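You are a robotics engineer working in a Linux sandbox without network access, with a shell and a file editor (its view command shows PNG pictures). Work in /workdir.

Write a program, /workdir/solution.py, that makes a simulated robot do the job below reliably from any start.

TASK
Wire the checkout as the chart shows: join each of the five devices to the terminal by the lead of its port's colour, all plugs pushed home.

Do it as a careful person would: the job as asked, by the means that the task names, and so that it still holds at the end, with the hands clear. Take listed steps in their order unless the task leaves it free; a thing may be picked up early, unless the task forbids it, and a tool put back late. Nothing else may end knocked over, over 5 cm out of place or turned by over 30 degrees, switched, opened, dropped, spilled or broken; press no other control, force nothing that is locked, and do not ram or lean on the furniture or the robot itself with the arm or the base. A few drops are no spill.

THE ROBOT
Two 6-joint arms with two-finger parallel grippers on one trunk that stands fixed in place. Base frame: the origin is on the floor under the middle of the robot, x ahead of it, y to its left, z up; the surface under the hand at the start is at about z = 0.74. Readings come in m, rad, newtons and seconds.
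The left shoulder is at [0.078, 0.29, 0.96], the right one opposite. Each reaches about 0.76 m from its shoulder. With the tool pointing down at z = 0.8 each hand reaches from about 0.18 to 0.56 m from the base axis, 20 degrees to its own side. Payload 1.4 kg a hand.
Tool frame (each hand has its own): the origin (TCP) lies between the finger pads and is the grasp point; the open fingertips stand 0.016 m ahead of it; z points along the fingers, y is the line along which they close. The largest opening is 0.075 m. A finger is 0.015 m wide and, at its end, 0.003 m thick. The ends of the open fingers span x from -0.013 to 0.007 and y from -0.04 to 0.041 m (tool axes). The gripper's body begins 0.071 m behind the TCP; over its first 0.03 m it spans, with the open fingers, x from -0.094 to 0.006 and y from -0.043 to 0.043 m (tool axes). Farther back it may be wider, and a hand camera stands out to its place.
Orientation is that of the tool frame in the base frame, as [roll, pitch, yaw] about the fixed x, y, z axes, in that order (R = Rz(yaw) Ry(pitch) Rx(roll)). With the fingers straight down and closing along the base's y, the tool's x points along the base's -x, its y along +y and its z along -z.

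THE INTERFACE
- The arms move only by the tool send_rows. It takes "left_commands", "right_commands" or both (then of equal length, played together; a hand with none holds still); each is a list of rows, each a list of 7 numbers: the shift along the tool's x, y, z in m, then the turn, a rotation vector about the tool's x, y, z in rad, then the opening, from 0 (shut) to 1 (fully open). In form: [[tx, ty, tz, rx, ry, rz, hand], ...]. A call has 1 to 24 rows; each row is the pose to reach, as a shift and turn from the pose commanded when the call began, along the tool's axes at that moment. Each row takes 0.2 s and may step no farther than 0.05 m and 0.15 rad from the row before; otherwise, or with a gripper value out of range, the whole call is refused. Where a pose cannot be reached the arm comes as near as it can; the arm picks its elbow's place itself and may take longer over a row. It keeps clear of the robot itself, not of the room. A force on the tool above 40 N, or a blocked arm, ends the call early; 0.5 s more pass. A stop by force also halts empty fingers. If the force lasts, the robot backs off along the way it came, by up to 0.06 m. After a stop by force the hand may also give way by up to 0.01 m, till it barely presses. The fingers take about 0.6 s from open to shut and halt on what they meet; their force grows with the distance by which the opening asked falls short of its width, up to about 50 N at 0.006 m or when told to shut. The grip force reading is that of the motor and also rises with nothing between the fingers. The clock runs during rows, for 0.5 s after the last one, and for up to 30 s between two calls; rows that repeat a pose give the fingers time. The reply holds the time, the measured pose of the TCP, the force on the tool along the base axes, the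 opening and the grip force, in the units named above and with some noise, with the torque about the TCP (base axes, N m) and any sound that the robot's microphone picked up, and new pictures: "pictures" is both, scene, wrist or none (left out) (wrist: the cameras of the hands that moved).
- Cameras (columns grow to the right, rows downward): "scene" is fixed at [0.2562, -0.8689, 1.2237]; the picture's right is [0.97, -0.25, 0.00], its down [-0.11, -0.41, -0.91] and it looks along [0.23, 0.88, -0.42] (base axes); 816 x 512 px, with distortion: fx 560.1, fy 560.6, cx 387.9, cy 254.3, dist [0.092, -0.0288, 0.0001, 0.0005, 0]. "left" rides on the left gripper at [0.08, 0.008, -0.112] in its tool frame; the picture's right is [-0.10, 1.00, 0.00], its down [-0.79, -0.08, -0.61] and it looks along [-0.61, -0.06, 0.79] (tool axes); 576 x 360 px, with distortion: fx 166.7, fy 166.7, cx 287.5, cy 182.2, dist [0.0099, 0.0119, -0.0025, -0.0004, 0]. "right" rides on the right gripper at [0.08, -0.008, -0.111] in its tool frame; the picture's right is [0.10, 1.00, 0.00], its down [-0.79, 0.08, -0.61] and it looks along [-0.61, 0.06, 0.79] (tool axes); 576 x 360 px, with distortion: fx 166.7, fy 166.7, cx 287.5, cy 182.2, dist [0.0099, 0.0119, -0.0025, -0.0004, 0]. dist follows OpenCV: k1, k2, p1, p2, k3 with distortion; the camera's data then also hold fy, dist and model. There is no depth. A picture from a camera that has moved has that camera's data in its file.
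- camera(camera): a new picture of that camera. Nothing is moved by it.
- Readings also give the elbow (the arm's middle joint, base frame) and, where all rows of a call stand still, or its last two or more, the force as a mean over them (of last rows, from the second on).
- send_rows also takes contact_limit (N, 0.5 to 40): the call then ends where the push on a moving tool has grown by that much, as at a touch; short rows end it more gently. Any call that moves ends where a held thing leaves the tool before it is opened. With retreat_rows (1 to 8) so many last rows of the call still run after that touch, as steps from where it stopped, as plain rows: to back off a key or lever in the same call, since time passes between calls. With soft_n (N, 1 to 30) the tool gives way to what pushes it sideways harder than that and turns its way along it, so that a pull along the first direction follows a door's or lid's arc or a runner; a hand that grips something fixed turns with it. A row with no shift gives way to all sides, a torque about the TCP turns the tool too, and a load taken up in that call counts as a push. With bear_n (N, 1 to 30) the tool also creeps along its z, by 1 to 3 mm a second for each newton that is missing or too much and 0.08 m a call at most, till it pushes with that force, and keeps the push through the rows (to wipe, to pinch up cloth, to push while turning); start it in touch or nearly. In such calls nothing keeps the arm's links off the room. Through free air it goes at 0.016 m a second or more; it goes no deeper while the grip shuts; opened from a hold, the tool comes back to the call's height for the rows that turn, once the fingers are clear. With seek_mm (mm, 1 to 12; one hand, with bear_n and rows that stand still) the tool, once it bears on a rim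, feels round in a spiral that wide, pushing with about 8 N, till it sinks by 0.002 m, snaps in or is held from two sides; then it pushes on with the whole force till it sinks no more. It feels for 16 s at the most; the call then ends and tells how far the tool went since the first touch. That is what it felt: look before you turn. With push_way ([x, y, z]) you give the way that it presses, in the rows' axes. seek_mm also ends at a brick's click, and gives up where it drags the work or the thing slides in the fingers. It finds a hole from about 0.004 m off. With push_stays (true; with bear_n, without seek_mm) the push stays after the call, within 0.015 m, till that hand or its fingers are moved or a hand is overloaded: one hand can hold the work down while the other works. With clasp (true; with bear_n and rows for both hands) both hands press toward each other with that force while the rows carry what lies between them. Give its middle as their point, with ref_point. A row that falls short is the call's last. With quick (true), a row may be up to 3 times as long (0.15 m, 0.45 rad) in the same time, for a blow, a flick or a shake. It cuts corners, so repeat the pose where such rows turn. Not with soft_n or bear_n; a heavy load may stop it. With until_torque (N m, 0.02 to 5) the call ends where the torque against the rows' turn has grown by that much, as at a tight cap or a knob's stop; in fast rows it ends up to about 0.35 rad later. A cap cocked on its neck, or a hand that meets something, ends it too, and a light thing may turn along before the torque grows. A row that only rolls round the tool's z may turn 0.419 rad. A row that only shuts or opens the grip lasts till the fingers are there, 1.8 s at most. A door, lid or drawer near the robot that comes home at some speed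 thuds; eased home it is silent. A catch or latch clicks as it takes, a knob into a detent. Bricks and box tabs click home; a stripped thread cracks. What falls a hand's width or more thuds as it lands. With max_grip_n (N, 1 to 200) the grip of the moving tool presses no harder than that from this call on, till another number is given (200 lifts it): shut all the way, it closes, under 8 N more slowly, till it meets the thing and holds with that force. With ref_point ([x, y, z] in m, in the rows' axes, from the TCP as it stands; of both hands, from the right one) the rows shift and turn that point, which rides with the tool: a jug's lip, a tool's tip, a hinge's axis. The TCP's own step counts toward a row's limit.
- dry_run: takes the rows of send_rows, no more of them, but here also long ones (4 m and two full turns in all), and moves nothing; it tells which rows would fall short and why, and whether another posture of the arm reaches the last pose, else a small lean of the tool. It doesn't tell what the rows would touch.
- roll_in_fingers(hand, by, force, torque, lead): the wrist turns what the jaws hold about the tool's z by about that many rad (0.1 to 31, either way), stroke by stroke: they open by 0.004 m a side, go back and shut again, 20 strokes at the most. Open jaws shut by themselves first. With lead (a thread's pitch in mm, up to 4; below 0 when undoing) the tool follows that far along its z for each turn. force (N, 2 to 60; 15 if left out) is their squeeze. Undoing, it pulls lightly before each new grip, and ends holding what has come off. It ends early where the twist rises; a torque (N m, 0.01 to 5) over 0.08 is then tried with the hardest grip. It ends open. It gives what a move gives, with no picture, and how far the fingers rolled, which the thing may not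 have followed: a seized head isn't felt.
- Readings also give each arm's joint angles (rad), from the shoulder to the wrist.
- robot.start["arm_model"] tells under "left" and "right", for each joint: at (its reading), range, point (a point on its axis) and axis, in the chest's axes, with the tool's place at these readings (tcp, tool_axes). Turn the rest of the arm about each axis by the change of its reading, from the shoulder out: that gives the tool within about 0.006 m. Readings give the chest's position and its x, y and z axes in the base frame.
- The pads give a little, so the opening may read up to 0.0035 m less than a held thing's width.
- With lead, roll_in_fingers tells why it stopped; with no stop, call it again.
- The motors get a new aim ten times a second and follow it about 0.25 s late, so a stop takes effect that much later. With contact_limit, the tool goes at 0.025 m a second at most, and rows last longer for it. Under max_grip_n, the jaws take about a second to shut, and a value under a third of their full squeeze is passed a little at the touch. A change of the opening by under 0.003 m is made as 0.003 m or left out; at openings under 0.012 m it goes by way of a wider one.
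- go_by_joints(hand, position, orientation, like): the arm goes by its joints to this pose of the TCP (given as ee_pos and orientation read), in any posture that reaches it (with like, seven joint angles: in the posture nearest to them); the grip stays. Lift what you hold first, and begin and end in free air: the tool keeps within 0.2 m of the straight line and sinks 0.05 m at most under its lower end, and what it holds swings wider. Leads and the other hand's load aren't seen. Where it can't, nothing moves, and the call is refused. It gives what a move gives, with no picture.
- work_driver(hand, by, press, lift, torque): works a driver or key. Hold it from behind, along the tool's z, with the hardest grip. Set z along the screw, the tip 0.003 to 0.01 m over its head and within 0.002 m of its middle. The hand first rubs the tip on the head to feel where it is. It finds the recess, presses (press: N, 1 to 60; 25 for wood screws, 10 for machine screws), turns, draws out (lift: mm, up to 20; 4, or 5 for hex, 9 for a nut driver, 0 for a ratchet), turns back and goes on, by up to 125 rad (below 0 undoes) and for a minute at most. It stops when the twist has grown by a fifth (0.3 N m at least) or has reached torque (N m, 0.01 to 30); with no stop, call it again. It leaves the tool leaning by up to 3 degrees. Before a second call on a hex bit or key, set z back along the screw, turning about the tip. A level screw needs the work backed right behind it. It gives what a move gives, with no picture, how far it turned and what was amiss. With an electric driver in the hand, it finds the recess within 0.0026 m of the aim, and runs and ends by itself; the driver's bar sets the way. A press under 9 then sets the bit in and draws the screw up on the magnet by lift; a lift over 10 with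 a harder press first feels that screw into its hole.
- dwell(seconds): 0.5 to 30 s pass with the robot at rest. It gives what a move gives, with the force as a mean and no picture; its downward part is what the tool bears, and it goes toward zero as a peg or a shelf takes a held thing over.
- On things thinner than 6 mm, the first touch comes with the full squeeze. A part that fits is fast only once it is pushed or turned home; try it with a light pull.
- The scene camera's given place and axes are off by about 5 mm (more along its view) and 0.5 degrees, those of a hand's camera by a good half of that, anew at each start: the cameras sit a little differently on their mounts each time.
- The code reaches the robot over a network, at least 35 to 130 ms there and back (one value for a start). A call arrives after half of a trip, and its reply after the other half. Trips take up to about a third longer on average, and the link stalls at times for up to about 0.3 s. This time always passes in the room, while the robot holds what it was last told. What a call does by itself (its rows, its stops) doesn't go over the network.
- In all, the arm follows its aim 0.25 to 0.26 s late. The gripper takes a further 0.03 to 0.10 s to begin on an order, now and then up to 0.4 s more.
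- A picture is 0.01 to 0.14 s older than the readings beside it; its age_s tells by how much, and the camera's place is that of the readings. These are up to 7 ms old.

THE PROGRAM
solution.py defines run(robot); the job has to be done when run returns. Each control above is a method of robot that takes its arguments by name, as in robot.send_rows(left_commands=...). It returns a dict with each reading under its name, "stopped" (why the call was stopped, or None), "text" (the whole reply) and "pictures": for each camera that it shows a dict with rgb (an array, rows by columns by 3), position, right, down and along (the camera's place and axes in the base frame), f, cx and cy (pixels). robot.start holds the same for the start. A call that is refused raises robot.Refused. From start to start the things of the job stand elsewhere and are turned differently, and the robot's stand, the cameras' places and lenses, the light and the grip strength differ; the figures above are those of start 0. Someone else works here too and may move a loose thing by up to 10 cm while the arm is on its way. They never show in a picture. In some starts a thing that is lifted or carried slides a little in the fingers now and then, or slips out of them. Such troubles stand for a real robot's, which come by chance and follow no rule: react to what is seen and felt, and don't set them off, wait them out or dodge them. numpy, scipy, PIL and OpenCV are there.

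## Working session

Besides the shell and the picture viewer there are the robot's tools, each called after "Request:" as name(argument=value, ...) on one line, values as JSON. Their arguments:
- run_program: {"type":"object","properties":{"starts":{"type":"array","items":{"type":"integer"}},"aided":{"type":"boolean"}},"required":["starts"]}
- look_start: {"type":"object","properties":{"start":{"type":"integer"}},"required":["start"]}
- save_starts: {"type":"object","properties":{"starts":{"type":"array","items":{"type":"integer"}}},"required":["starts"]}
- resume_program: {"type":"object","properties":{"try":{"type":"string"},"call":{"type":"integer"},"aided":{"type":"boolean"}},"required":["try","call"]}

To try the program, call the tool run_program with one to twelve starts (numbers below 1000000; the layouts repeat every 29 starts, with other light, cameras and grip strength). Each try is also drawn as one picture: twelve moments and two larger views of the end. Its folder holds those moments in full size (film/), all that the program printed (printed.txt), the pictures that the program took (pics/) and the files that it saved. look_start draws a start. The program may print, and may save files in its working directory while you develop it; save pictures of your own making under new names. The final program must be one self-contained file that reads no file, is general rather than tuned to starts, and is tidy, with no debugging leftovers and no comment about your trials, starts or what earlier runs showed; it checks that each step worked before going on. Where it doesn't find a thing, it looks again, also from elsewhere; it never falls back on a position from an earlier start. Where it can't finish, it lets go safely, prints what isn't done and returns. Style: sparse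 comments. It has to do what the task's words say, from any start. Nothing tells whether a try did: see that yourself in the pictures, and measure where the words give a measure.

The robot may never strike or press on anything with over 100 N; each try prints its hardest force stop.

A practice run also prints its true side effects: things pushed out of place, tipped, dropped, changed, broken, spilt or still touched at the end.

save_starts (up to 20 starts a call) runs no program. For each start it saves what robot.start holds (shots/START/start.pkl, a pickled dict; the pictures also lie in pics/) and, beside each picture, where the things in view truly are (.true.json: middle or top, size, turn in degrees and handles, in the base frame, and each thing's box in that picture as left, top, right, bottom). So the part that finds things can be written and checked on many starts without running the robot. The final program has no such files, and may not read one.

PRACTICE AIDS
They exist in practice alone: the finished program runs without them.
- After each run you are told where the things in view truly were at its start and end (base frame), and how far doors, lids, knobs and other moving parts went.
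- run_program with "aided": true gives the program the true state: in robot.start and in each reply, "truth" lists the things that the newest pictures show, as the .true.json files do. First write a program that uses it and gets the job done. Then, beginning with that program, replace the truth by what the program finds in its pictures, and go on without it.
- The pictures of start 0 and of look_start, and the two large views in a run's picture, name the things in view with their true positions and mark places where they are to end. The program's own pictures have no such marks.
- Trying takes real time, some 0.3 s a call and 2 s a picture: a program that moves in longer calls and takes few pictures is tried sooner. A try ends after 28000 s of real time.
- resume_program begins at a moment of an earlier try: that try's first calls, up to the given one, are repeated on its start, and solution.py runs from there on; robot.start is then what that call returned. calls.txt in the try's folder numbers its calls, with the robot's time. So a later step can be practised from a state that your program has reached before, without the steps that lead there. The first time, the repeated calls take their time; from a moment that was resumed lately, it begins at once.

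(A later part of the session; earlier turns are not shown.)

```bash
cd /workdir; wc -l src/*; cat src/a_arm.py
```

```text
  270 src/a_arm.py
  333 src/b_view.py
  157 src/c_plug.py
  340 src/d_job.py
  274 src/e_plan.py
   58 src/z_dev.py
 1432 total
"""Wire the checkout: plug each lead into the two ports of its colour.

The port plates serve as landmarks. Every wrist picture refines the place of the
row of ports and the errors of the arms, so that plug and port are measured in one frame.
"""
import cv2
import numpy as np
from scipy import ndimage, special
from scipy.spatial.transform import Rotation

UP = np.array([0.0, 0.0, 1.0])
TABLE = 0.74
PORT_Z = TABLE + 0.034
COLOURS = ("red", "blue", "green", "yellow", "white")
PLATE = (0.014, 0.012)
HOLE = {"red": (0.003, 0.003), "blue": (0.0062, 0.0046), "green": (0.0065, 0.0027),
        "yellow": (0.0065, 0.0027), "white": (0.0021, 0.0021)}
LABEL = 0.018
# The room between the last port on the left and the wall.
WALL = 0.198
COUNTER_RGB = np.array([107.0, 130.0, 120.0])
GOOD_PLATE = (0.84, 0.68)

# Half sizes of a plug's body, and the length of the metal in front of it.
BODY = np.array([0.0148, 0.0088, 0.0078])
ROUNDING = 0.002
# The height at which a lying plug's middle shows; its shaded underside does not.
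LEVEL = TABLE + BODY[2] + 0.0013
PIN = {"red": 0.010, "blue": 0.014, "green": 0.010, "yellow": 0.010, "white": 0.015}
FULL_TINT = {"red": 0.5, "blue": 0.25, "green": 0.16, "yellow": 0.35, "white": 0.2}
# How far a plug may differ from where it is expected: shifts and turns in its own axes.
LYING = np.array([0.01, 0.01, 1e-5, 1e-3, 1e-3, 0.2])
GRIPPED = np.array([0.002, 0.004, 1e-5, 1e-3, 1e-3, 0.01])
CARRIED = np.array([0.0003, 0.0003, 0.0003, 1e-3, 1e-3, 1e-3])
ASKEW = np.array([0.004, 0.003, 0.003, 0.02, 0.2, 0.02])
SEATED = np.array([0.004, 0.001, 0.0005, 0.01, 0.01, 0.02])
CELL = 0.004

TILT = 0.6
OPEN = 0.032
HAND = np.array([(x, y * side, z) for side in (-1, 1) for x, y, z in (
    (-0.011, 0.019, 0.016), (0.005, 0.019, 0.016), (-0.04, 0.025, -0.03), (-0.094, 0.043, -0.071))])
DEVICE_TOP = TABLE + 0.085
CARRY_Z = PORT_Z + 0.026
# One try after another: the tip's height over the port's middle, and how far the plug points down.
AIMS = ((0.0003, 0.02), (0.0003, 0.06), (0.0024, 0.02), (-0.0018, 0.06))

JOINTS = [0, 1, 3, 4, 5, 6]
TRUNK_EDGE = np.array([0.16, 0.84])
STIFFNESS = np.array([80.0, 80.0, 80.0, 10.0, 10.0, 10.0])
DRAG = np.array([0.004, 0.013, 0.009, 0.008, 0.005, 0.005])
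# Expected errors of an arm: joint offsets, sag, play, and the camera's turn and shift on its mount.
ARM_MEAN = np.r_[np.zeros(7), 0.001, np.zeros(16)]
ARM_SPREAD = np.r_[[0.02] * 3, [0.05] * 3, 1e-4, 0.0005, 0.0005, 0.004, 0.01, 0.01,
                   [0.003] * 6, [0.004] * 3, [0.003] * 3]
SLACK = np.array([0.001, 0.001, 0.0015, 0.002, 0.003, 0.003])


class Trouble(Exception):
    """A step did not work."""


class Stuck(Trouble):
    """A plug cannot be got at where it lies."""


def turn(vector):
    return cv2.Rodrigues(np.asarray(vector, float))[0]


def turn_between(start, end):
    return Rotation.from_matrix(end @ start.T).as_rotvec()


def heading(yaw):
    return np.array([np.cos(yaw), np.sin(yaw), 0.0])


def wrap(angle):
    return (angle + np.pi) % (2 * np.pi) - np.pi


def hand_axes(yaw, tilt):
    """Fingers down, leaning forward by tilt, with the camera behind them."""
    return turn(yaw * UP) @ turn([0, -tilt, 0]) @ np.diag([-1.0, 1.0, -1.0])


class Arm:
    def __init__(self, robot, name):
        self.robot, self.name = robot, name
        start = robot.start
        model = start["arm_model"][name]
        self.side = 1 if name == "left" else -1
        self.chest = np.array(start["chest position"])
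        self.rest, self.limits, self.axes, self.pivots = (
            np.array(model[key], float)[JOINTS] for key in ("at", "range", "axis", "point"))
        self.axes /= np.linalg.norm(self.axes, axis=1, keepdims=True)
        self.tcp = np.array(model["tcp"])
        self.tool = Rotation.from_matrix(np.array(model["tool_axes"]).T).as_matrix()
        self.shoulder = self.chest + self.pivots[0]
        self.errors = ARM_MEAN.copy()
        self.slack, self.heard = np.zeros(6), set()
        self.wall, self.adrift = None, 0
        self.q, self.play = self.rest.copy(), np.zeros(6)
        self.read(start)
        self.command = self.q.copy()
        self.grip = min(1.0, self.opening / 0.075)
        p, R = self.chain(self.q)[:2]
        picture = start["pictures"][name]
        axes = np.array([picture[key] for key in ("right", "down", "along")]).T
        self.mount = R.T @ (picture["position"] - p), Rotation.from_matrix(R.T @ axes).as_matrix()

    def chain(self, q):
        """The tool's place and axes, and the joints' axes and pivots."""
        R, t = np.eye(3), self.chest
        axes, pivots = np.empty((6, 3)), np.empty((6, 3))
        for j in range(6):
            axes[j], pivots[j] = R @ self.axes[j], R @ self.pivots[j] + t
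            R = R @ turn(self.axes[j] * (q[j] - self.rest[j]))
            t = pivots[j] - R @ self.pivots[j]
        return R @ self.tcp + t, R @ self.tool, axes, pivots

    def jacobian(self, q, point):
        axes, pivots = self.chain(q)[2:]
        return np.vstack([np.cross(axes, point - pivots).T, axes.T])

    def solve(self, p, R, seed=None):
        """Joint angles for a pose, and by how much they miss it."""
        if seed is None:
            swing = -np.arctan2(*(p - 0.2 * R[:, 2] - self.shoulder)[1::-1])
            seed = [swing, 0.6, 1.8, 0.2, 1.57, wrap(swing + np.arctan2(-R[0, 1], R[1, 1]))]
        q = np.array(seed, float)
        for _ in range(40):
            at, now, axes, pivots = self.chain(q)
            miss = np.r_[p - at, turn_between(now, R)]
            if np.abs(miss).max() < 1e-6:
                break
            J = np.vstack([np.cross(axes, at - pivots).T, axes.T])
            step = np.linalg.solve(J.T @ J + 1e-5 * np.eye(6), J.T @ miss)
            q = np.clip(q + step / max(1.0, np.abs(step).max() / 0.3), *self.limits.T)
        return q, np.linalg.norm(miss)

    def ease(self, p, R):
        """How far a pose is from the joints' limits, full stretch, the trunk and the wall; below 0 if out of reach."""
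        q, miss = self.solve(p, R)
        room = 1.0
        if self.wall is not None:
            normal, place = self.wall
            hand = p + np.vstack([HAND, self.mount[0]]) @ R.T
            room = place - max((self.chain(q)[3][2:] @ normal).max() + 0.055, (hand @ normal).max() + 0.02)
        q = q - self.errors[:6]
        p, R = self.chain(q)[:2]
        over_trunk = np.linalg.norm(np.maximum((p + R @ self.mount[0])[::2] - TRUNK_EDGE, 0))
        return min((q - self.limits[:, 0]).min() - 0.06, (self.limits[:, 1] - q).min() - 0.06,
                   (q[2] - 0.32) / 2, 20 * (over_trunk - 0.033), 20 * room) - 10 * miss

    def read(self, reply):
        name = self.name
        R = Rotation.from_euler("xyz", reply[name + "_orientation"]).as_matrix()
        q = self.solve(np.array(reply[name + "_ee_pos"]), R, np.array(reply[name + "_joint angles"])[JOINTS])[0]
        self.play = np.clip(self.play - (q - self.q) / 0.003, -1, 1)
        self.q = q
        self.opening = reply[name + "_opening"]
        self.force = np.array(reply[name + "_force"])
        p, R, axes, pivots = self.chain(q)
        links = [(pivots[1] + pivots[2]) / 2, (pivots[2] + pivots[3]) / 2, pivots[4], p - 0.11 * R[:, 2]]
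        weight = sum(np.sum(np.cross(centre - pivots, -load * UP) * axes, 1) * (np.arange(6) <= last)
                     for centre, load, last in zip(links, (14, 10, 8, 9), (1, 2, 3, 5)))
        self.terms = np.hstack([np.eye(6), np.diag(weight), np.diag(self.play)])

    def angles(self):
        return self.q + self.terms @ self.errors[:18] + self.slack

    def pose(self):
        return self.chain(self.angles())[:2]

    def camera(self, angles):
        p, R = self.chain(angles)[:2]
        axes = R @ self.mount[1] @ turn(self.errors[18:21])
        return p + R @ self.mount[0] + axes @ self.errors[21:], axes

    def send(self, commands, **options):
        """Play joint commands as rows."""
        p, R = self.chain(self.command)[:2]
        rows = []
        for q in commands:
            to, axes = self.chain(q)[:2]
            rows.append([float(x) for x in (*R.T @ (to - p), *R.T @ turn_between(R, axes), self.grip)])
        try:
            reply = self.robot.send_rows(**{self.name + "_commands": rows}, **options)
        except self.robot.Refused as refusal:
            raise Trouble(f"a move was refused: {refusal}")
        self.read(reply)
        self.command = np.array(commands[-1])
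        if reply["stopped"]:
            self.command, self.adrift = self.q.copy(), 2
        self.heard |= {sound for sound in ("snap", "pop") if sound in reply["text"].partition("heard")[2]}
        return reply

    def move(self, p, R, step=0.035):
        """Go along a straight line."""
        q = self.angles()
        lag = np.clip(self.command - self.q, -0.03, 0.03) + self.q - q
        start, axes = self.pose()
        swing = turn_between(axes, R)
        count = int(max(np.linalg.norm(p - start) / step, np.linalg.norm(swing) / (3 * step))) + 1
        commands = []
        for share in np.arange(1, count + 1) / count:
            q = self.solve(start + share * (p - start), turn(share * swing) @ axes, q)[0]
            commands.append(q + lag)
        self.play_out(commands)
        # After a stop the commanded pose is known only roughly; in free air it lies just ahead of the arm.
        if self.adrift and count > 1:
            self.command, self.adrift = self.q - self.play * DRAG, self.adrift - 1

    def spaced(self, commands):
        """Commands with as many more between them as the rows' limits ask for."""
        rows, last = [], self.command
        for q in commands:
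            (a, A), (b, B) = self.chain(last)[:2], self.chain(q)[:2]
            parts = int(max(np.linalg.norm(b - a) / 0.042, np.linalg.norm(turn_between(A, B)) / 0.125)) + 1
            rows += [last + (q - last) * (i + 1) / parts for i in range(parts)]
            last = q
        return rows

    def play_out(self, commands):
        rows = self.spaced(commands)
        for i in range(0, len(rows), 24):
            reply = self.send(rows[i:i + 24])
            if reply["stopped"]:
                raise Trouble(f"the {self.name} arm was stopped: {reply['stopped']}")
        if not self.adrift and self.strain() > 0.035:
            self.relax()
            raise Trouble(f"the {self.name} arm fell short")

    def strain(self):
        return np.linalg.norm(self.chain(self.command)[0] - self.chain(self.q)[0])

    def relax(self):
        self.send(self.spaced([self.q])[:24])

    def shift(self, p, R, gain=0.85):
        """One small correction toward a pose."""
        q = self.angles()
        self.play_out([self.command + gain * (self.solve(p, R, q)[0] - q)])

    def lower(self, p, R):
        """Come down to a pose from just above it, in steps that correct the drift. Gives the miss."""
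        for gap in (0.02, 0.013, 0.007, 0.003, 0, 0, 0, 0, 0):
            miss = self.pose()[0] - p
            if np.linalg.norm(miss) < 0.002 or self.strain() > 0.022 and not self.adrift:
                break
            if miss[2] > gap or not gap:
                self.shift(p + gap * UP, R)
        return self.pose()[0] - p

    def pulse(self, point, force, travel=0.0):
        """Push at a point by the joints' springs. The force rises and falls again within one call."""
        lag = self.jacobian(self.angles(), point)[:3].T @ force / STIFFNESS
        low, high = (self.q + travel + share * lag for share in (2.5 / np.linalg.norm(force), 1))
        self.send(self.spaced([low, (low + high) / 2, high, high, high, (low + high) / 2, low])[:24])

    def set_grip(self, width):
        self.grip = width / 0.075
        self.play_out([self.q] * 3)

    def picture(self):
        return View(self, self.send([self.command], pictures="wrist")["pictures"][self.name])
```

```bash
cd /workdir; cat src/d_job.py
```

```text
class Grip:
    """A way to take a plug by its sides: the arm, the fingers' tilt, and whether the hand faces the cable."""

    def __init__(self, arm, tilt, flip=0.0):
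        self.arm, self.tilt, self.flip = arm, tilt, flip
        self.inserts = tilt >= TILT and not flip

    def pose(self, middle, yaw, lift=0.0):
        R = hand_axes(yaw + self.flip, self.tilt)
        return middle - 0.016 * R[:, 2] + (lift - 0.003) * UP, R


class Hold:
    """A plug in a hand, kept in the frame of that hand's camera."""

    def __init__(self, view, plug):
        self.arm, self.colour, self.width = view.arm, plug.colour, view.opening
        self.take(view, plug)

    def take(self, view, plug):
        self.middle, self.axes = (plug.middle - view.eye) @ view.R, view.R.T @ plug.axes

    def plug(self):
        eye, R = self.arm.camera(self.arm.angles())
        return Plug(self.colour, eye + R @ self.middle, R @ self.axes)

    def pose_for(self, middle, axes):
        """The hand's pose that puts the plug there."""
        plug = self.plug()
        p, R = self.arm.pose()
        swing = axes @ plug.axes.T
        return middle + swing @ (p - plug.middle), swing @ R


class Hands:
    """Looking, taking, carrying and plugging in."""

    def __init__(self, robot):
        self.arms = [Arm(robot, "left"), Arm(robot, "right")]
        self.row = Row(self.arms)
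        self.active = None

    def travel(self, arm, p, R, height=0.85):
        """Move an empty hand over the leads to a pose, with the other one out of the way."""
        if arm is not self.active:
            self.stow(self.arms[arm is self.arms[0]])
            self.active = arm
        start, axes = arm.pose()
        swing = np.linalg.norm(turn_between(axes, R))
        if np.linalg.norm((p - start)[:2]) > 0.015 or swing > 0.3:
            if start[2] < height - 0.01:
                arm.move(np.r_[start[:2], height], axes)
            if swing > 2:
                between = np.r_[(start + p)[:2] / 2, max(height, start[2])]
                arm.move(between, hand_axes(np.arctan2(*(between - arm.shoulder)[1::-1]), 0.2))
            if p[2] < height - 0.01:
                arm.move(np.r_[p[:2], height], R)
        arm.move(p, R)

    def stow(self, arm):
        start, axes = arm.pose()
        rest = np.array([0.33, 0.34 * arm.side, 0.97])
        if np.linalg.norm(start - rest) > 0.03:
            if start[2] < 0.86:
                arm.move(np.r_[start[:2], 0.88], axes)
            arm.move(rest, hand_axes(0.0, 0.35))

    def look(self, arm, rough=False):
        view = arm.picture()
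        view.good = self.row.register(view, rough)
        note("look", view)  #D
        return view

    def best_arm(self, p, R):
        return max(self.arms, key=lambda arm: min(arm.ease(p, R), 0.15) + 0.01 * (arm is self.active))

    def reachable(self, arm, place, depth, z, yaw, tilt):
        """The pose in front of the row, or the nearest one along the row that the arm can take."""
        R = hand_axes(self.row.yaw + yaw, tilt)
        for shift in sorted(np.arange(-0.3, 0.31, 0.03), key=abs):
            p = self.row.point(place + shift, depth, z)
            if arm.ease(p, R) > 0.05:
                return p, R
        return None

    def look_down(self, place, depth, z=0.88):
        """A picture of the counter round a spot, from as nearly above it as an arm can get."""
        row = self.row
        for tilt, back in ((0.0, 0.0), (0.0, -0.05), (0.25, 0.0), (0.25, 0.06)):
            p, R = row.point(place, depth + back - 0.01, z), hand_axes(row.yaw, tilt)
            arm = self.best_arm(p, R)
            if arm.ease(p, R) > 0.03:
                break
        pose = self.reachable(arm, place, depth + back - 0.01, z, 0.0, tilt)
        if not pose:
            raise Trouble("a part of the counter is out of sight")
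        arm.grip = 0.0
        self.travel(arm, *pose)
        return self.look(arm)

    def find_row(self):
        for radius, z in ((0.32, 0.88), (0.37, 0.87), (0.29, 0.84)):
            for arm, yaw in zip(self.arms * 2, (0.0, 0.0, 0.75, -0.75)):
                arm.grip = 0.0
                p = (radius + 0.07 * abs(yaw)) * heading(yaw + 0.2 * arm.side * (yaw == 0)) + z * UP
                self.travel(arm, p, hand_axes(yaw, 0.5))
                view = arm.picture()
                if self.row.begin(view):
                    return view
        raise Trouble("the ports were not found")

    def survey(self):
        """Find the ten ports, and let both arms learn their errors from them."""
        row = self.row
        first = self.find_row()
        place = row.spot(first.tcp)[0]
        stands = [(0.0, 0.17, 0.85, 0.0, 0.55), (0.05, 0.14, 0.83, 0.3, 0.6), (0.12, 0.12, 0.86, -0.3, 0.4)]
        for arm in sorted(self.arms, key=lambda arm: arm is not first.arm):
            arm.grip = 0.0
            for shift, depth, z, yaw, tilt in stands:
                pose = self.reachable(arm, place + shift * arm.side, depth, z, yaw * arm.side, tilt)
                if pose:
                    self.travel(arm, *pose, height=z)
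                    view = self.look(arm, rough=True)
                    if view.good:
                        row.discover(view)
        for lap in range(4):
            places = np.linspace(row.places.min() - 0.03, row.places.max() + 0.03, 5 + lap % 2)
            for i, place in enumerate(places if self.active.side < 0 else places[::-1]):
                yaw, tilt = 0.25 * (-1) ** (i + lap), 0.5 + 0.12 * (i % 2)
                arm = self.best_arm(row.point(place, 0.09, 0.82), hand_axes(row.yaw + yaw, tilt))
                pose = self.reachable(arm, place, 0.09, 0.82, yaw, tilt)
                if pose:
                    self.travel(arm, *pose, height=0.82)
                    row.discover(self.look(arm, rough=True))
            for view in row.views:
                row.discover(view)
                row.measure(view, 0.004)
            complete = row.prune()
            row.adjust(3)
            if complete:
                for arm in self.arms:
                    arm.wall = row.along, row.places.max() + WALL
                return
        raise Trouble("not all ports were found")

    def fits(self, grip, middle, yaw, margin=0.0):
        """Whether a grip can be taken on a plug at that place, clear of the devices and the plugs in them."""
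        row, arm = self.row, grip.arm
        p, R = grip.pose(middle, yaw)
        parts = p + np.vstack([HAND, arm.mount[0] + box_corners(0.018)]) @ R.T
        place, depth = row.spot(parts).T
        beside = (place < row.places.min() - 0.07) | (place > row.places.max() + 0.08)
        if np.any((depth < 0.001) & (parts[:, 2] < DEVICE_TOP) & ~beside):
            return False
        for port in row.ports:
            if port.filled and np.any((np.abs(place - row.place(port)) < 0.011) & (depth < 0.04) & (parts[:, 2] < 0.79)):
                return False
        return min(arm.ease(p + lift * UP, R) for lift in (0.0, 0.06)) > margin

    def grips(self, middle, yaw, margin=0.0):
        """The ways to take a plug at that place, those with which it can be plugged in first."""
        arms = sorted(self.arms, key=lambda arm: -arm.ease(*Grip(arm, TILT).pose(middle, yaw)))
        ways = (Grip(arm, tilt, flip) for flip in (0.0, np.pi) for tilt in (TILT, 0.72, 0.3, 0.0) for arm in arms)
        return (grip for grip in ways if self.fits(grip, middle, yaw, margin))

    def serves(self, grip, port, margin=0.0):
        pose = grip.pose(self.row.seat(port).middle, self.row.yaw)
        return grip.inserts and grip.arm.ease(*pose) > margin

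    def hover(self, grip, plug):
        """Look at a loose plug from close above it. Gives the plug as it lies now, and the view."""
        arm = grip.arm
        arm.grip = OPEN / 0.075
        p, R = grip.pose(plug.middle, plug.yaw, 0.07)
        self.travel(arm, p, R, height=p[2] if arm.pose()[0][2] < 0.84 else 0.85)
        view = self.look(arm)
        near = [new for new in find_plugs(view, self.row, plug.colour) if np.linalg.norm(new.middle - plug.middle) < 0.025]
        same = fit_plug(view, self.row, plug, LYING * 0.4)
        if same.score > 0.45 and all(np.linalg.norm(new.middle - same.middle) > 0.015 for new in near):
            return same, view
        if not near:
            raise Trouble(f"the {plug.colour} plug is not where it was seen")
        return min(near, key=lambda new: np.linalg.norm(new.middle - plug.middle)), view

    def grasp(self, grip, plug, lift=0.0):
        arm, row, colour = grip.arm, self.row, plug.colour
        arm.move(*grip.pose(plug.middle, plug.yaw, 0.032))
        view = self.look(arm)
        plug = fit_plug(view, row, plug, LYING * [0.2, 0.5, 1, 1, 1, 0.3])
        note("low", plug)  #D
        if plug.score < 0.35:
            raise Trouble(f"the {colour} plug is not where it was seen")
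        if cable_at(view, plug, (-0.012, 0.008), COLOURS):
            lift = 0.003
        p, R = grip.pose(plug.middle, plug.yaw, lift)  #D
        if np.linalg.norm(arm.lower(*grip.pose(plug.middle, plug.yaw, lift))) > 0.006:
            raise Trouble(f"the fingers did not get round the {colour} plug")
        arm.set_grip(0.0)
        view = self.look(arm)
        note("shut", arm, p, lift)  #D
        if not 0.0162 < arm.opening < 0.0188:
            raise Trouble(f"the {colour} plug was not gripped squarely")
        across = view.tool[:, 1]
        middle = plug.middle + across * ((view.tcp - plug.middle) @ across)
        plug = Plug(colour, middle, turn((np.arctan2(-across[0], across[1]) - grip.flip) * UP))
        hold = Hold(view, plug)
        plug = fit_plug(view, row, plug, GRIPPED)
        note("hold", hold, plug)  #D
        hold.take(view, plug)
        return hold

    def back_out(self, hold, grip):
        """Draw the held plug back along the counter, from under a cable."""
        plug = hold.plug()
        for back in (0.04, 0.025):
            if self.fits(grip, plug.middle - back * plug.axes[:, 0], plug.yaw):
                p, R = hold.arm.pose()
                return hold.arm.move(p - back * plug.axes[:, 0] + 0.002 * UP, R, 0.01)

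    def check(self, hold):
        """Look at the held plug. Tells whether it is still where it was in the fingers."""
        view = self.look(hold.arm)
        same = fit_plug(view, self.row, hold.plug(), CARRIED)
        note("check", hold, same)  #D
        if same.score > 0.6:
            return True
        shifts = [(x, 0, z) for x in (-0.005, 0, 0.005) for z in (-0.003, 0, 0.003)]
        slid = best_fit(view, self.row, hold.plug(), ASKEW, shifts)
        note("slid", hold, slid)  #D
        if slid.score > same.score + 0.25:
            hold.take(view, slid)
            return False
        return same.score > 0.25

    def carry(self, hold, grip, place, depth, yaw):
        """Bring the held plug over the others to above a spot. A loose lead is towed well out from the ports."""
        row, plug = self.row, hold.plug()
        start, now = row.spot(plug.middle)
        stops = [(start, max(now, 0.045), plug.yaw)]
        if len(row.free(hold.colour)) == 2 and abs(place - start) > 0.15:
            for lane in np.arange(0.18, 0.1, -0.02):
                lanes = [(start + (place - start) * share, lane, yaw) for share in (0.2, 0.9)]
                if all(self.fits(grip, row.point(s, d, CARRY_Z), yaw) for s, d, _ in lanes):
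                    stops += lanes
                    break
        for s, d, angle in stops + [(place, depth, yaw)]:
            hold.arm.move(*hold.pose_for(row.point(s, d, CARRY_Z), turn(angle * UP)), 0.02)

    def lay(self, hold, grip, place, depth, yaw):
        self.carry(hold, grip, place, depth, yaw)
        p, R = hold.pose_for(self.row.point(place, depth, LEVEL), turn(yaw * UP))
        hold.arm.move(p + 0.02 * UP, R, 0.012)
        hold.arm.lower(p, R)

    def insert(self, hold, grip, port, fussy=False):
        row, arm = self.row, hold.arm
        place, depth = row.place(port), 0.032 + BODY[0] + PIN[port.colour]
        self.carry(hold, grip, place + 0.03 * np.sign(row.spot(arm.shoulder)[0] - place), depth, row.yaw)
        if not self.check(hold) and fussy:
            raise Trouble(f"the {hold.colour} plug is askew in the fingers")
        arm.move(*hold.pose_for(row.point(place, depth, CARRY_Z), turn(row.yaw * UP)), 0.02)
        for attempt, (height, dip) in enumerate(AIMS):
            arm.move(*self.toward(hold, port, [-0.028, 0, height], dip), 0.01)
            self.approach(hold, port, height, dip)
            depths = self.press(hold, port, dip)
            if port.filled:
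                return
            # The camera is least sure along its line of sight; a tip that met the face tells that error.
            if attempt == 0 and np.ptp(depths) < 0.001:
                sight = hold.middle / (hold.middle @ hold.axes[:, 0])
                hold.middle = hold.middle - sight * (depths[0] - 0.0015)
        raise Trouble(f"the {hold.colour} plug did not go in")

    def offset(self, hold, port):
        """The plug's tip from the port's middle: inward, along the row and up."""
        return (hold.plug().tip - self.row.middle(port)) @ turn(self.row.yaw * UP)

    def toward(self, hold, port, offset, dip=0.0):
        level = turn(self.row.yaw * UP)
        axes = level @ turn([0, dip, 0])
        return hold.pose_for(self.row.middle(port) + level @ offset - axes[:, 0] * (BODY[0] + PIN[port.colour]), axes)

    def approach(self, hold, port, height, dip):
        """Step up to the port until the tip enters or stalls. Steady steps keep the joints' friction on one side."""
        arm, looked, stalls = hold.arm, False, 0
        for _ in range(24):
            if not looked and self.offset(hold, port)[0] > -0.013:
                looked = self.look(arm)
            depth = self.offset(hold, port)[0]
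            if depth > 0.004 or stalls == 3:
                break
            arm.shift(*self.toward(hold, port, [depth + (0.006 if depth < -0.009 else 0.003), 0, height], dip), 0.8)
            stalls = stalls + 1 if depth > -0.005 and self.offset(hold, port)[0] < depth + 0.0007 else 0
            note("step", self, hold, port)  #D

    def press(self, hold, port, dip=0.0):
        """Push ever harder, while that helps, until the plug snaps home. Gives the depth after each push."""
        arm, depths = hold.arm, []
        arm.heard.discard("snap")
        for force in (6, 12, 22, 24, 27, 30):
            if force > 22 and depths[-1] < depths[-2 - (force == 24)] + 0.0006:
                break
            q = arm.angles()
            travel = arm.solve(*self.toward(hold, port, self.offset(hold, port) + [0.002, 0, 0], dip), q)[0] - q
            arm.pulse(hold.plug().tip, force * self.row.inward, travel)
            depths.append(self.offset(hold, port)[0])
            note("lean", self, hold, port, force)  #D
            port.filled = "snap" in arm.heard
            if port.filled:
                break
        arm.relax()
        note("end", self, hold, port)  #D
        return depths

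    def pull(self, hold, port):
        """Draw a plug out of its port."""
        arm = hold.arm
        for force in (8, 13, 16, 19, 23):
            arm.pulse(hold.plug().tip, -force * self.row.inward)
            if self.offset(hold, port)[0] < 0:
                arm.heard.discard("pop")
                return arm.move(*self.toward(hold, port, [-0.028, 0, 0.005]), 0.01)
        arm.relax()
        raise Trouble(f"the {port.colour} plug did not come out")

    def let_go(self, arm):
        arm.set_grip(0.027)
        p, R = arm.pose()
        back = 0.003 * self.row.inward * (self.row.spot(p)[1] < 0.035)
        arm.move(p + 0.03 * UP - back, R, 0.01)
        arm.move(p + 0.07 * UP - back, R)


def cable_at(view, plug, span, colours):
    """Whether a lead of one of these colours lies beside a plug, along that stretch of it."""
    x, y = np.meshgrid(np.arange(*span, 0.002), np.outer([-1, 1], np.linspace(0.014, 0.02, 4)))
    points = plug.middle + np.dstack([x, y, np.full(x.shape, -0.004)]) @ plug.axes.T
    seen = view.sees(points) & (points[..., 2] < PORT_Z)
    return any(np.any(view.sample(points, colour_mask(view, colour))[seen] > 0.6) for colour in colours)
```

```bash
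cd /workdir; cat src/e_plan.py; cat src/z_dev.py; cat dev/m.py dev/mk.sh
```

```text
class Job(Hands):
    """Decides what to take next, and where to put it."""

    def __init__(self, robot):
        super().__init__(robot)
        self.counter = None
        self.failures = dict.fromkeys(COLOURS, 0)
        self.setbacks = dict.fromkeys(COLOURS, 0)
        self.shifted = dict.fromkeys(COLOURS, 0)
        self.doubt = None

    def scan(self, place, depth):
        try:
            self.counter.update(self.look_down(place, depth))
        except Trouble as trouble:
            print(f"A look at the counter failed: {trouble}")
        note("plugs", self)  #D

    def search(self, colour, near=None):
        """Look, from ever farther off, until all loose plugs of a colour are known."""
        row, counter = self.row, self.counter
        if near is None:
            cells = counter.spots[counter.owner == colour]
            near = np.median(cells, 0) if len(cells) else np.array([row.places.mean(), 0.12])
        near = np.array([near[0], np.clip(near[1], 0.08, 0.19)])
        shifts = [(0, 0), (0.08, -0.04), (-0.08, -0.04), (0.05, 0.07), (-0.05, 0.07)]
        shifts += [(side * far, 0) for far in (0.18, 0.32, 0.46, 0.6) for side in (1, -1)]
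        for i, (place, depth) in enumerate(near + shifts):
            if not counter.missing(colour) or i == 5 and counter.plugs[colour]:
                break
            if row.places.min() - 0.17 < place < row.places.max() + 0.17:
                self.scan(place, min(depth, 0.2))

    def order(self):
        """The leads still to be wired: one that is begun, then those with the shortest way."""
        row = self.row

        def rank(colour):
            ports = np.mean([row.place(port) for port in row.of_colour(colour)])
            way = [abs(np.mean([row.spot(plug.middle)[0] for plug in self.counter.plugs[colour]] or [9]) - ports)]
            return self.failures[colour] // 4, len(row.free(colour)), way[0] - 0.3 * abs(np.diff(
                [row.place(port) for port in row.of_colour(colour)])[0])

        return sorted((colour for colour in COLOURS if row.free(colour) and self.failures[colour] < 12), key=rank)

    def handle(self, grip, plug, action):
        """Take a loose plug and do something with it, provided that it lies as it was thought to."""
        row, known = self.row, self.counter.plugs[plug.colour]
        others = [other for other in known if other is not plug]
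        known.clear()
        seen, view = self.hover(grip, plug)
        if np.linalg.norm(seen.middle - plug.middle) > 0.015 or abs(wrap(seen.yaw - plug.yaw)) > 0.3:
            known += others + [seen]
            return
        wired = {port.colour for port in row.ports if port.filled} - {plug.colour}
        place, depth = self.hold_and(grip, seen, action, cable_at(view, seen, (-0.01, 0.045), wired))
        self.search(plug.colour, (place + 0.07 * np.sign(row.spot(seen.middle)[0] - place), max(depth, 0.13)))

    def hold_and(self, grip, plug, action, covered=False):
        """Grasp, act and let go, whatever happens. Gives the spot where the hand let go."""
        arm, hold = grip.arm, None
        try:
            hold = self.grasp(grip, plug, 0.002 * (self.failures[plug.colour] % 2))
            if covered:
                note("covered")  #D
                self.back_out(hold, grip)
            action(hold)
        except Trouble as trouble:
            note("trouble", trouble)  #D
            if hold and abs(arm.opening - hold.width) < 0.003:
                self.give_up(hold, grip)
            raise
        finally:
            spot = self.row.spot(arm.pose()[0])
            self.let_go(arm)
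        return spot

    def give_up(self, hold, grip, dislike=lambda spots: 0.0):
        """Draw a plug back from the row and lay it down."""
        row, plug = self.row, hold.plug()
        if row.spot(plug.tip)[1] < 0.015:
            port = min(row.of_colour(hold.colour), key=lambda port: np.linalg.norm(self.offset(hold, port)))
            hold.arm.move(*self.toward(hold, port, self.offset(hold, port) * [0, 1, 1] - [0.028, 0, 0]), 0.01)
            if self.offset(hold, port)[0] > 0:
                self.pull(hold, port)
        place, depth = row.spot(plug.middle)
        spot = self.find_spot(plug, grip, lambda spots: dislike(spots) + 3 * np.maximum(0.13 - spots[..., 1], 0))
        self.lay(hold, grip, *(spot or (place, max(depth, 0.12), plug.yaw)))

    def find_spot(self, plug, grip, dislike, port=None):
        """The cheapest spot to lay a plug on with this grip; with a port, one from which it can be plugged in."""
        row, counter = self.row, self.counter
        spots, room = counter.spots[::4, ::4], counter.room(plug.colour)[::4, ::4]
        cost = np.linalg.norm(spots - row.spot(plug.middle), axis=-1) + dislike(spots)
        cost += 8 * np.maximum(0.032 - room, 0) + 3 * np.maximum(spots[..., 1] - 0.17, 0) + 9 * (spots[..., 1] < 0.07)
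        for other in row.of_colour(plug.colour):
            if other.filled:
                cost += 5 * np.maximum(np.linalg.norm(spots - [row.place(other), 0], axis=-1) - 0.19, 0)
        for other in counter.plugs[plug.colour]:
            if other is not plug:
                cost += 5 * np.maximum(0.06 - np.linalg.norm(spots - row.spot(other.middle), axis=-1), 0)
        options = sorted((cost[i, j] + 0.06 * abs(angle), *spots[i, j], row.yaw + angle)
                         for i, j in np.argwhere(cost < 0.8) for angle in (0.0, 0.5, -0.5, 1.0, -1.0)
                         if abs(wrap(row.yaw + angle - plug.yaw)) < 2)
        takers = [Grip(arm, tilt) for arm in self.arms for tilt in (TILT, 0.72)]
        takers = [taker for taker in takers if port is None or self.serves(taker, port, 0.02)]
        for _, place, depth, yaw in options:
            middle = row.point(place, depth, LEVEL)
            if self.fits(grip, middle, yaw, 0.03) and any(
                    all(self.fits(taker, middle, yaw + twist, 0.08) for twist in (-0.3, 0.3)) for taker in takers):
                return place, depth, yaw
        return None

    def shift(self, plug, dislike, port=None):
        """Lay a plug elsewhere."""
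        self.shifted[plug.colour] += 1
        for grip in self.grips(plug.middle, plug.yaw):
            spot = self.find_spot(plug, grip, dislike, port)
            if spot:
                note("shift", self, plug, grip, spot)  #D
                return self.handle(grip, plug, lambda hold: self.lay(hold, grip, *spot))
        raise Stuck(f"the {plug.colour} plug cannot be moved")

    def clear_way(self, colour, order):
        """Move one plug from where this lead is going to lie. Tells whether there was one."""
        row, counter = self.row, self.counter
        blockers = [plug for other in order if other != colour and self.shifted[other] < 5
                    for plug in counter.plugs[other] if counter.cover(colour, row.spot(plug.middle)) < 1]
        if not blockers:
            return False
        plug = max(blockers, key=lambda plug: row.spot(plug.middle)[1])
        earlier = order[1:order.index(plug.colour)]
        try:
            self.shift(plug, lambda spots: 9.0 * (counter.cover(colour, spots) < 1.17)
                       + 0.08 * np.any([counter.cover(other, spots) < 1.17 for other in earlier], 0))
        except Stuck:
            self.shifted[plug.colour] += 1
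        return True

    def wire(self, colour):
        """Plug in one plug of a lead, or bring it within reach of the arm that can. The plug that leads goes first."""
        row, failures = self.row, self.failures[colour]
        plugs = sorted(self.counter.plugs[colour], key=lambda plug: row.spot(plug.middle)[0])
        ports = row.free(colour)
        pairs = list(zip(plugs * 2, ports))
        if (sum(row.place(port) - row.spot(plug.middle)[0] for plug, port in pairs) > 0) != (failures % 6 > 3):
            pairs.reverse()
        for plug, port in pairs:
            grips = list(self.grips(plug.middle, plug.yaw))
            if not grips:
                continue
            if plug is not pairs[0][0]:
                return self.shift(plug, lambda spots: 3 * np.maximum(row.spot(plug.middle)[1] + 0.08 - spots[..., 1], 0))
            for grip in grips:
                if self.serves(grip, port) and abs(wrap(plug.yaw - row.yaw)) < 2:
                    note("wire", self, plug, grip, port)  #D
                    return self.handle(grip, plug, lambda hold: self.insert(hold, grip, port, failures % 3 < 2))
            return self.shift(plug, lambda spots: 0.5 * np.abs(spots[..., 0] - row.place(port)), port)
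        raise Stuck(f"no {colour} plug was found within reach")

    def look_at_seat(self, place):
        """A close picture of the plugs round a place of the row, with landmarks if that can be had."""
        row, view = self.row, None
        for tilt, depth, near in ((0.15, 0.03, 0.01), (0.4, 0.045, 0.01), (0.6, 0.06, 0.04), (0.6, 0.07, 0.3)):
            arm = self.best_arm(row.point(place, depth, 0.832), hand_axes(row.yaw, tilt))
            pose = self.reachable(arm, place, depth, 0.832, 0.0, tilt)
            if pose and abs(row.spot(pose[0])[0] - place) < near:
                arm.grip = 0.0
                self.travel(arm, *pose, height=0.832)
                view = self.look(arm)
                if len(view.marks) >= 2:
                    break
        if view is None:
            raise Trouble("a port is out of sight")
        return view

    def inspect(self, ports):
        """See which of these ports hold a plug, and push home one that stands out. Tells whether all was as thought."""
        row, view, proud, right = self.row, None, [], True
        way = -self.active.side
        for port in sorted(ports, key=lambda port: way * row.place(port)):
            seat = row.seat(port)
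            if view is None or abs((view.eye - seat.middle) @ row.along) > 0.06:
                view = self.look_at_seat(row.place(port) + 0.025 * way)
            plug = best_fit(view, row, seat, SEATED, [(-out, 0, 0) for out in (0.0, 0.005, 0.01)])
            note("seat", self, port, plug)  #D
            there = plug.score > 0.3 and view.plate(row.middle(port), row.along, port.colour, 0.003)[1] < 0.4
            if there and (seat.middle - plug.middle) @ row.inward > 0.0025:
                proud.append((port, plug))
            right &= there == port.filled
            port.filled = there
        for port, plug in proud:
            self.push_home(port, plug)
        return right and not proud

    def handle_seated(self, port, plug, action):
        """Take a plug that is in its port and do something with it."""
        port.filled = False
        grip = next((grip for grip in self.grips(plug.middle, plug.yaw) if self.serves(grip, port)), None)
        if not grip:
            raise Trouble(f"the {port.colour} plug is out of reach")
        note("wire", self, plug, grip, port)  #D
        grip.arm.grip = OPEN / 0.075
        self.travel(grip.arm, *grip.pose(plug.middle, plug.yaw, 0.05), height=0.83)
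        self.hold_and(grip, plug, lambda hold: action(hold, grip))

    def push_home(self, port, plug):
        """Push on a plug that stands out; if that does not help, plug it in anew."""
        def action(hold, grip):
            depths = self.press(hold, port)
            port.filled |= max(depths) > PIN[port.colour] - 0.0015
            if not port.filled:
                self.pull(hold, port)
                self.give_up(hold, grip)

        self.handle_seated(port, plug, action)

    def tow_out(self, port):
        """Unplug a lead whose other plug cannot be got at, and tow it into the open."""
        def action(hold, grip):
            self.pull(hold, port)
            self.give_up(hold, grip, lambda spots: 3 * np.maximum(0.19 - spots[..., 1], 0))

        self.counter.plugs[port.colour].clear()
        self.handle_seated(port, self.row.seat(port), action)

    def step(self, order):
        """Do the next thing. Tells whether nothing is left to do."""
        row = self.row
        if not order or any("pop" in arm.heard for arm in self.arms):
            for arm in self.arms:
                arm.heard.clear()
            return self.inspect([port for port in row.ports if port.filled]) and not order
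        colour = order[0]
        if self.doubt == colour:
            self.doubt = None
            return self.inspect(row.of_colour(colour)) and False
        self.search(colour)
        if self.clear_way(colour, order):
            return False
        seated = [port for port in row.of_colour(colour) if port.filled]
        if seated and self.setbacks[colour] > 4:
            self.setbacks[colour] = 0
            self.tow_out(seated[0])
        else:
            self.wire(colour)
        return False

    def work(self):
        row = self.row
        self.survey()
        self.counter = Counter(row)
        places = np.linspace(row.places.min() - 0.05, row.places.max() + 0.05, 5)
        for place in places if self.active.side < 0 else places[::-1]:
            self.scan(place, 0.15)
        for colour in COLOURS:
            self.search(colour)
        for _ in range(90):
            order = self.order()
            if sum(self.failures.values()) > 9: break  #D
            try:
                if self.step(order):
                    break
            except Trouble as trouble:
                note("TROUBLE", trouble)  #D
                for colour in order[:1]:
                    self.failures[colour] += 1
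                    self.setbacks[colour] += 3 if isinstance(trouble, Stuck) else 1
                    self.doubt = colour if self.counter.missing(colour) and isinstance(trouble, Stuck) else None
        for arm in self.arms:
            self.stow(arm)





import pickle, time, traceback
np.set_printoptions(precision=4, suppress=True, linewidth=170)
LOG = []; EV = []
NOTES = open('notes.txt', 'w')
def say(*a): print(*a, file=NOTES, flush=True)
class Rec:
    def __init__(s, robot):
        s.robot = robot; s.Refused = robot.Refused; s.start = robot.start; LOG.append(robot.start); s.n = 0; s.last = robot.start; s.truth = robot.start.get('truth', [])
    def send_rows(s, **k):
        r = s.robot.send_rows(**k); s.n += 1; r['call'] = s.n; r['args'] = k; LOG.append(r); s.last = r
        if r.get('truth') and r.get('pictures'): s.truth = r['truth']
        if s.n > 1500: raise RuntimeError('cap')
        if r['stopped']: say(s.n, '  STOPPED', r['stopped'][:70])
        if 'heard' in r['text']: say(s.n, '  ', heard(r))
        return r
    def camera(s, **k):
        s.n += 1; r = s.robot.camera(**k); LOG.append(dict(call=s.n)); return r
def mm(x): return np.round(np.array(x) * 1000, 1)
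def heard(r): return [l for l in r['text'].split('\n') if 'heard' in l]
def note(tag, *a):
    n = REC.n
    if tag == 'look':
        v = a[0]; v.call = n; v.reply = {k: x for k, x in REC.last.items() if k != 'pictures'}; v.command = v.arm.command
        say(n, 'look', v.arm.name, len(v.marks), mm(v.slack))
    elif tag == 'plugs':
        j = a[0]; say(n, 'plugs', ' '.join(c[0] + ':' + ','.join('(%.0f %.0f %.0f)' % (*j.row.spot(p.middle) * 1000, np.degrees(wrap(p.yaw - j.row.yaw))) for p in ps) for c, ps in j.counter.plugs.items()))
    elif tag == 'low': say(n, 'low', a[0].middle, round(np.degrees(a[0].yaw), 1), round(a[0].score, 2))
    elif tag == 'shut': say(n, 'shut', mm(a[0].pose()[0] - a[1]), a[0].opening, 'lift', a[2])
    elif tag in ('shift', 'wire'):
        j, p, g, t = a; say(n, '====', tag, p.colour, mm(j.row.spot(p.middle)), round(np.degrees(wrap(p.yaw - j.row.yaw))), g.arm.name, g.tilt, round(g.flip), '->', (mm(t[:2]), round(np.degrees(t[2] - j.row.yaw))) if tag == 'shift' else mm(j.row.place(t)), 't', REC.last['t'])
    elif tag == 'seat':
        j, port, p = a; s = j.row.seat(port); say(n, 'seat', port.colour, mm(j.row.place(port)), mm((p.middle - s.middle) @ s.axes), round(p.score, 2))
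    elif tag in ('hold', 'check', 'slid'):
        h, p = a; o = h.plug(); P, R = h.arm.pose()
        say(n, tag, 'moved', mm((p.middle - o.middle) @ o.axes), np.degrees(o.axes.T @ turn_between(o.axes, p.axes)).round(1), 'tip', mm((p.tip - o.tip) @ o.axes), 'score %.2f' % p.score, 'from tcp', mm((p.middle - P) @ p.axes), 'pitch %.1f' % np.degrees(p.axes[2, 0]))
    elif tag in ('step', 'lean', 'end'):
        j, h, port = a[:3]; e = np.degrees(turn_between(turn(j.row.yaw * UP), h.plug().axes)).round(1); pl = h.plug()
        T = [t for t in REC.last.get('truth', []) if t['name'] == port.colour + ' plug']
        t = min(T, key=lambda t: np.linalg.norm(t['centre'] - pl.middle)) if T else None
        EV.append((n, tag, port.colour, j.row.place(port), h.arm.name, j.offset(h, port), pl.middle, pl.axes, t, a[3:], 'snap' in h.arm.heard))
        say(n, ' ', tag, mm(j.offset(h, port)), e, *a[3:], *((mm(t['centre']), t['yaw'], t['tilt']) if t else ()))
    else: say(n, tag, *a)
def save(job):
    for a in job.arms: a.robot = None
    for v in job.row.views: v.rgb = np.clip(v.rgb * 0.7 + 0.5, 0, 255).astype(np.uint8)
    def plain(o): return {k: x for k, x in o.__dict__.items() if k not in ('arm', 'marks', 'robot')}
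    for r in LOG[1:]:
        for k, p in r.get('pictures', {}).items(): p['rgb'] = None
    pickle.dump(dict(log=LOG, ev=EV, arms=[plain(a) for a in job.arms], row=(job.row.yaw, job.row.distance, job.row.places), ports=[plain(p) for p in job.row.ports],
        views=[dict(plain(v), side=v.arm.name, marks=[(job.row.ports.index(m[0]), *m[1:]) for m in v.marks]) for v in job.row.views]), open('log.pkl', 'wb'))
def run(robot):
    global REC
    REC = Rec(robot); job = Job(REC)
    try: main(job)
    except Exception as e: say(traceback.format_exc()); print('CRASH', repr(e)[:100])
    print('cpu', time.process_time(), 'FILLED', sum(p.filled for p in job.row.ports), job.failures); save(job)
def main(job): job.work()
#!/bin/bash
cd /workdir; cat src/[a-e]_*.py src/z_dev.py $1 > solution.py; python3 -m py_compile solution.py
```

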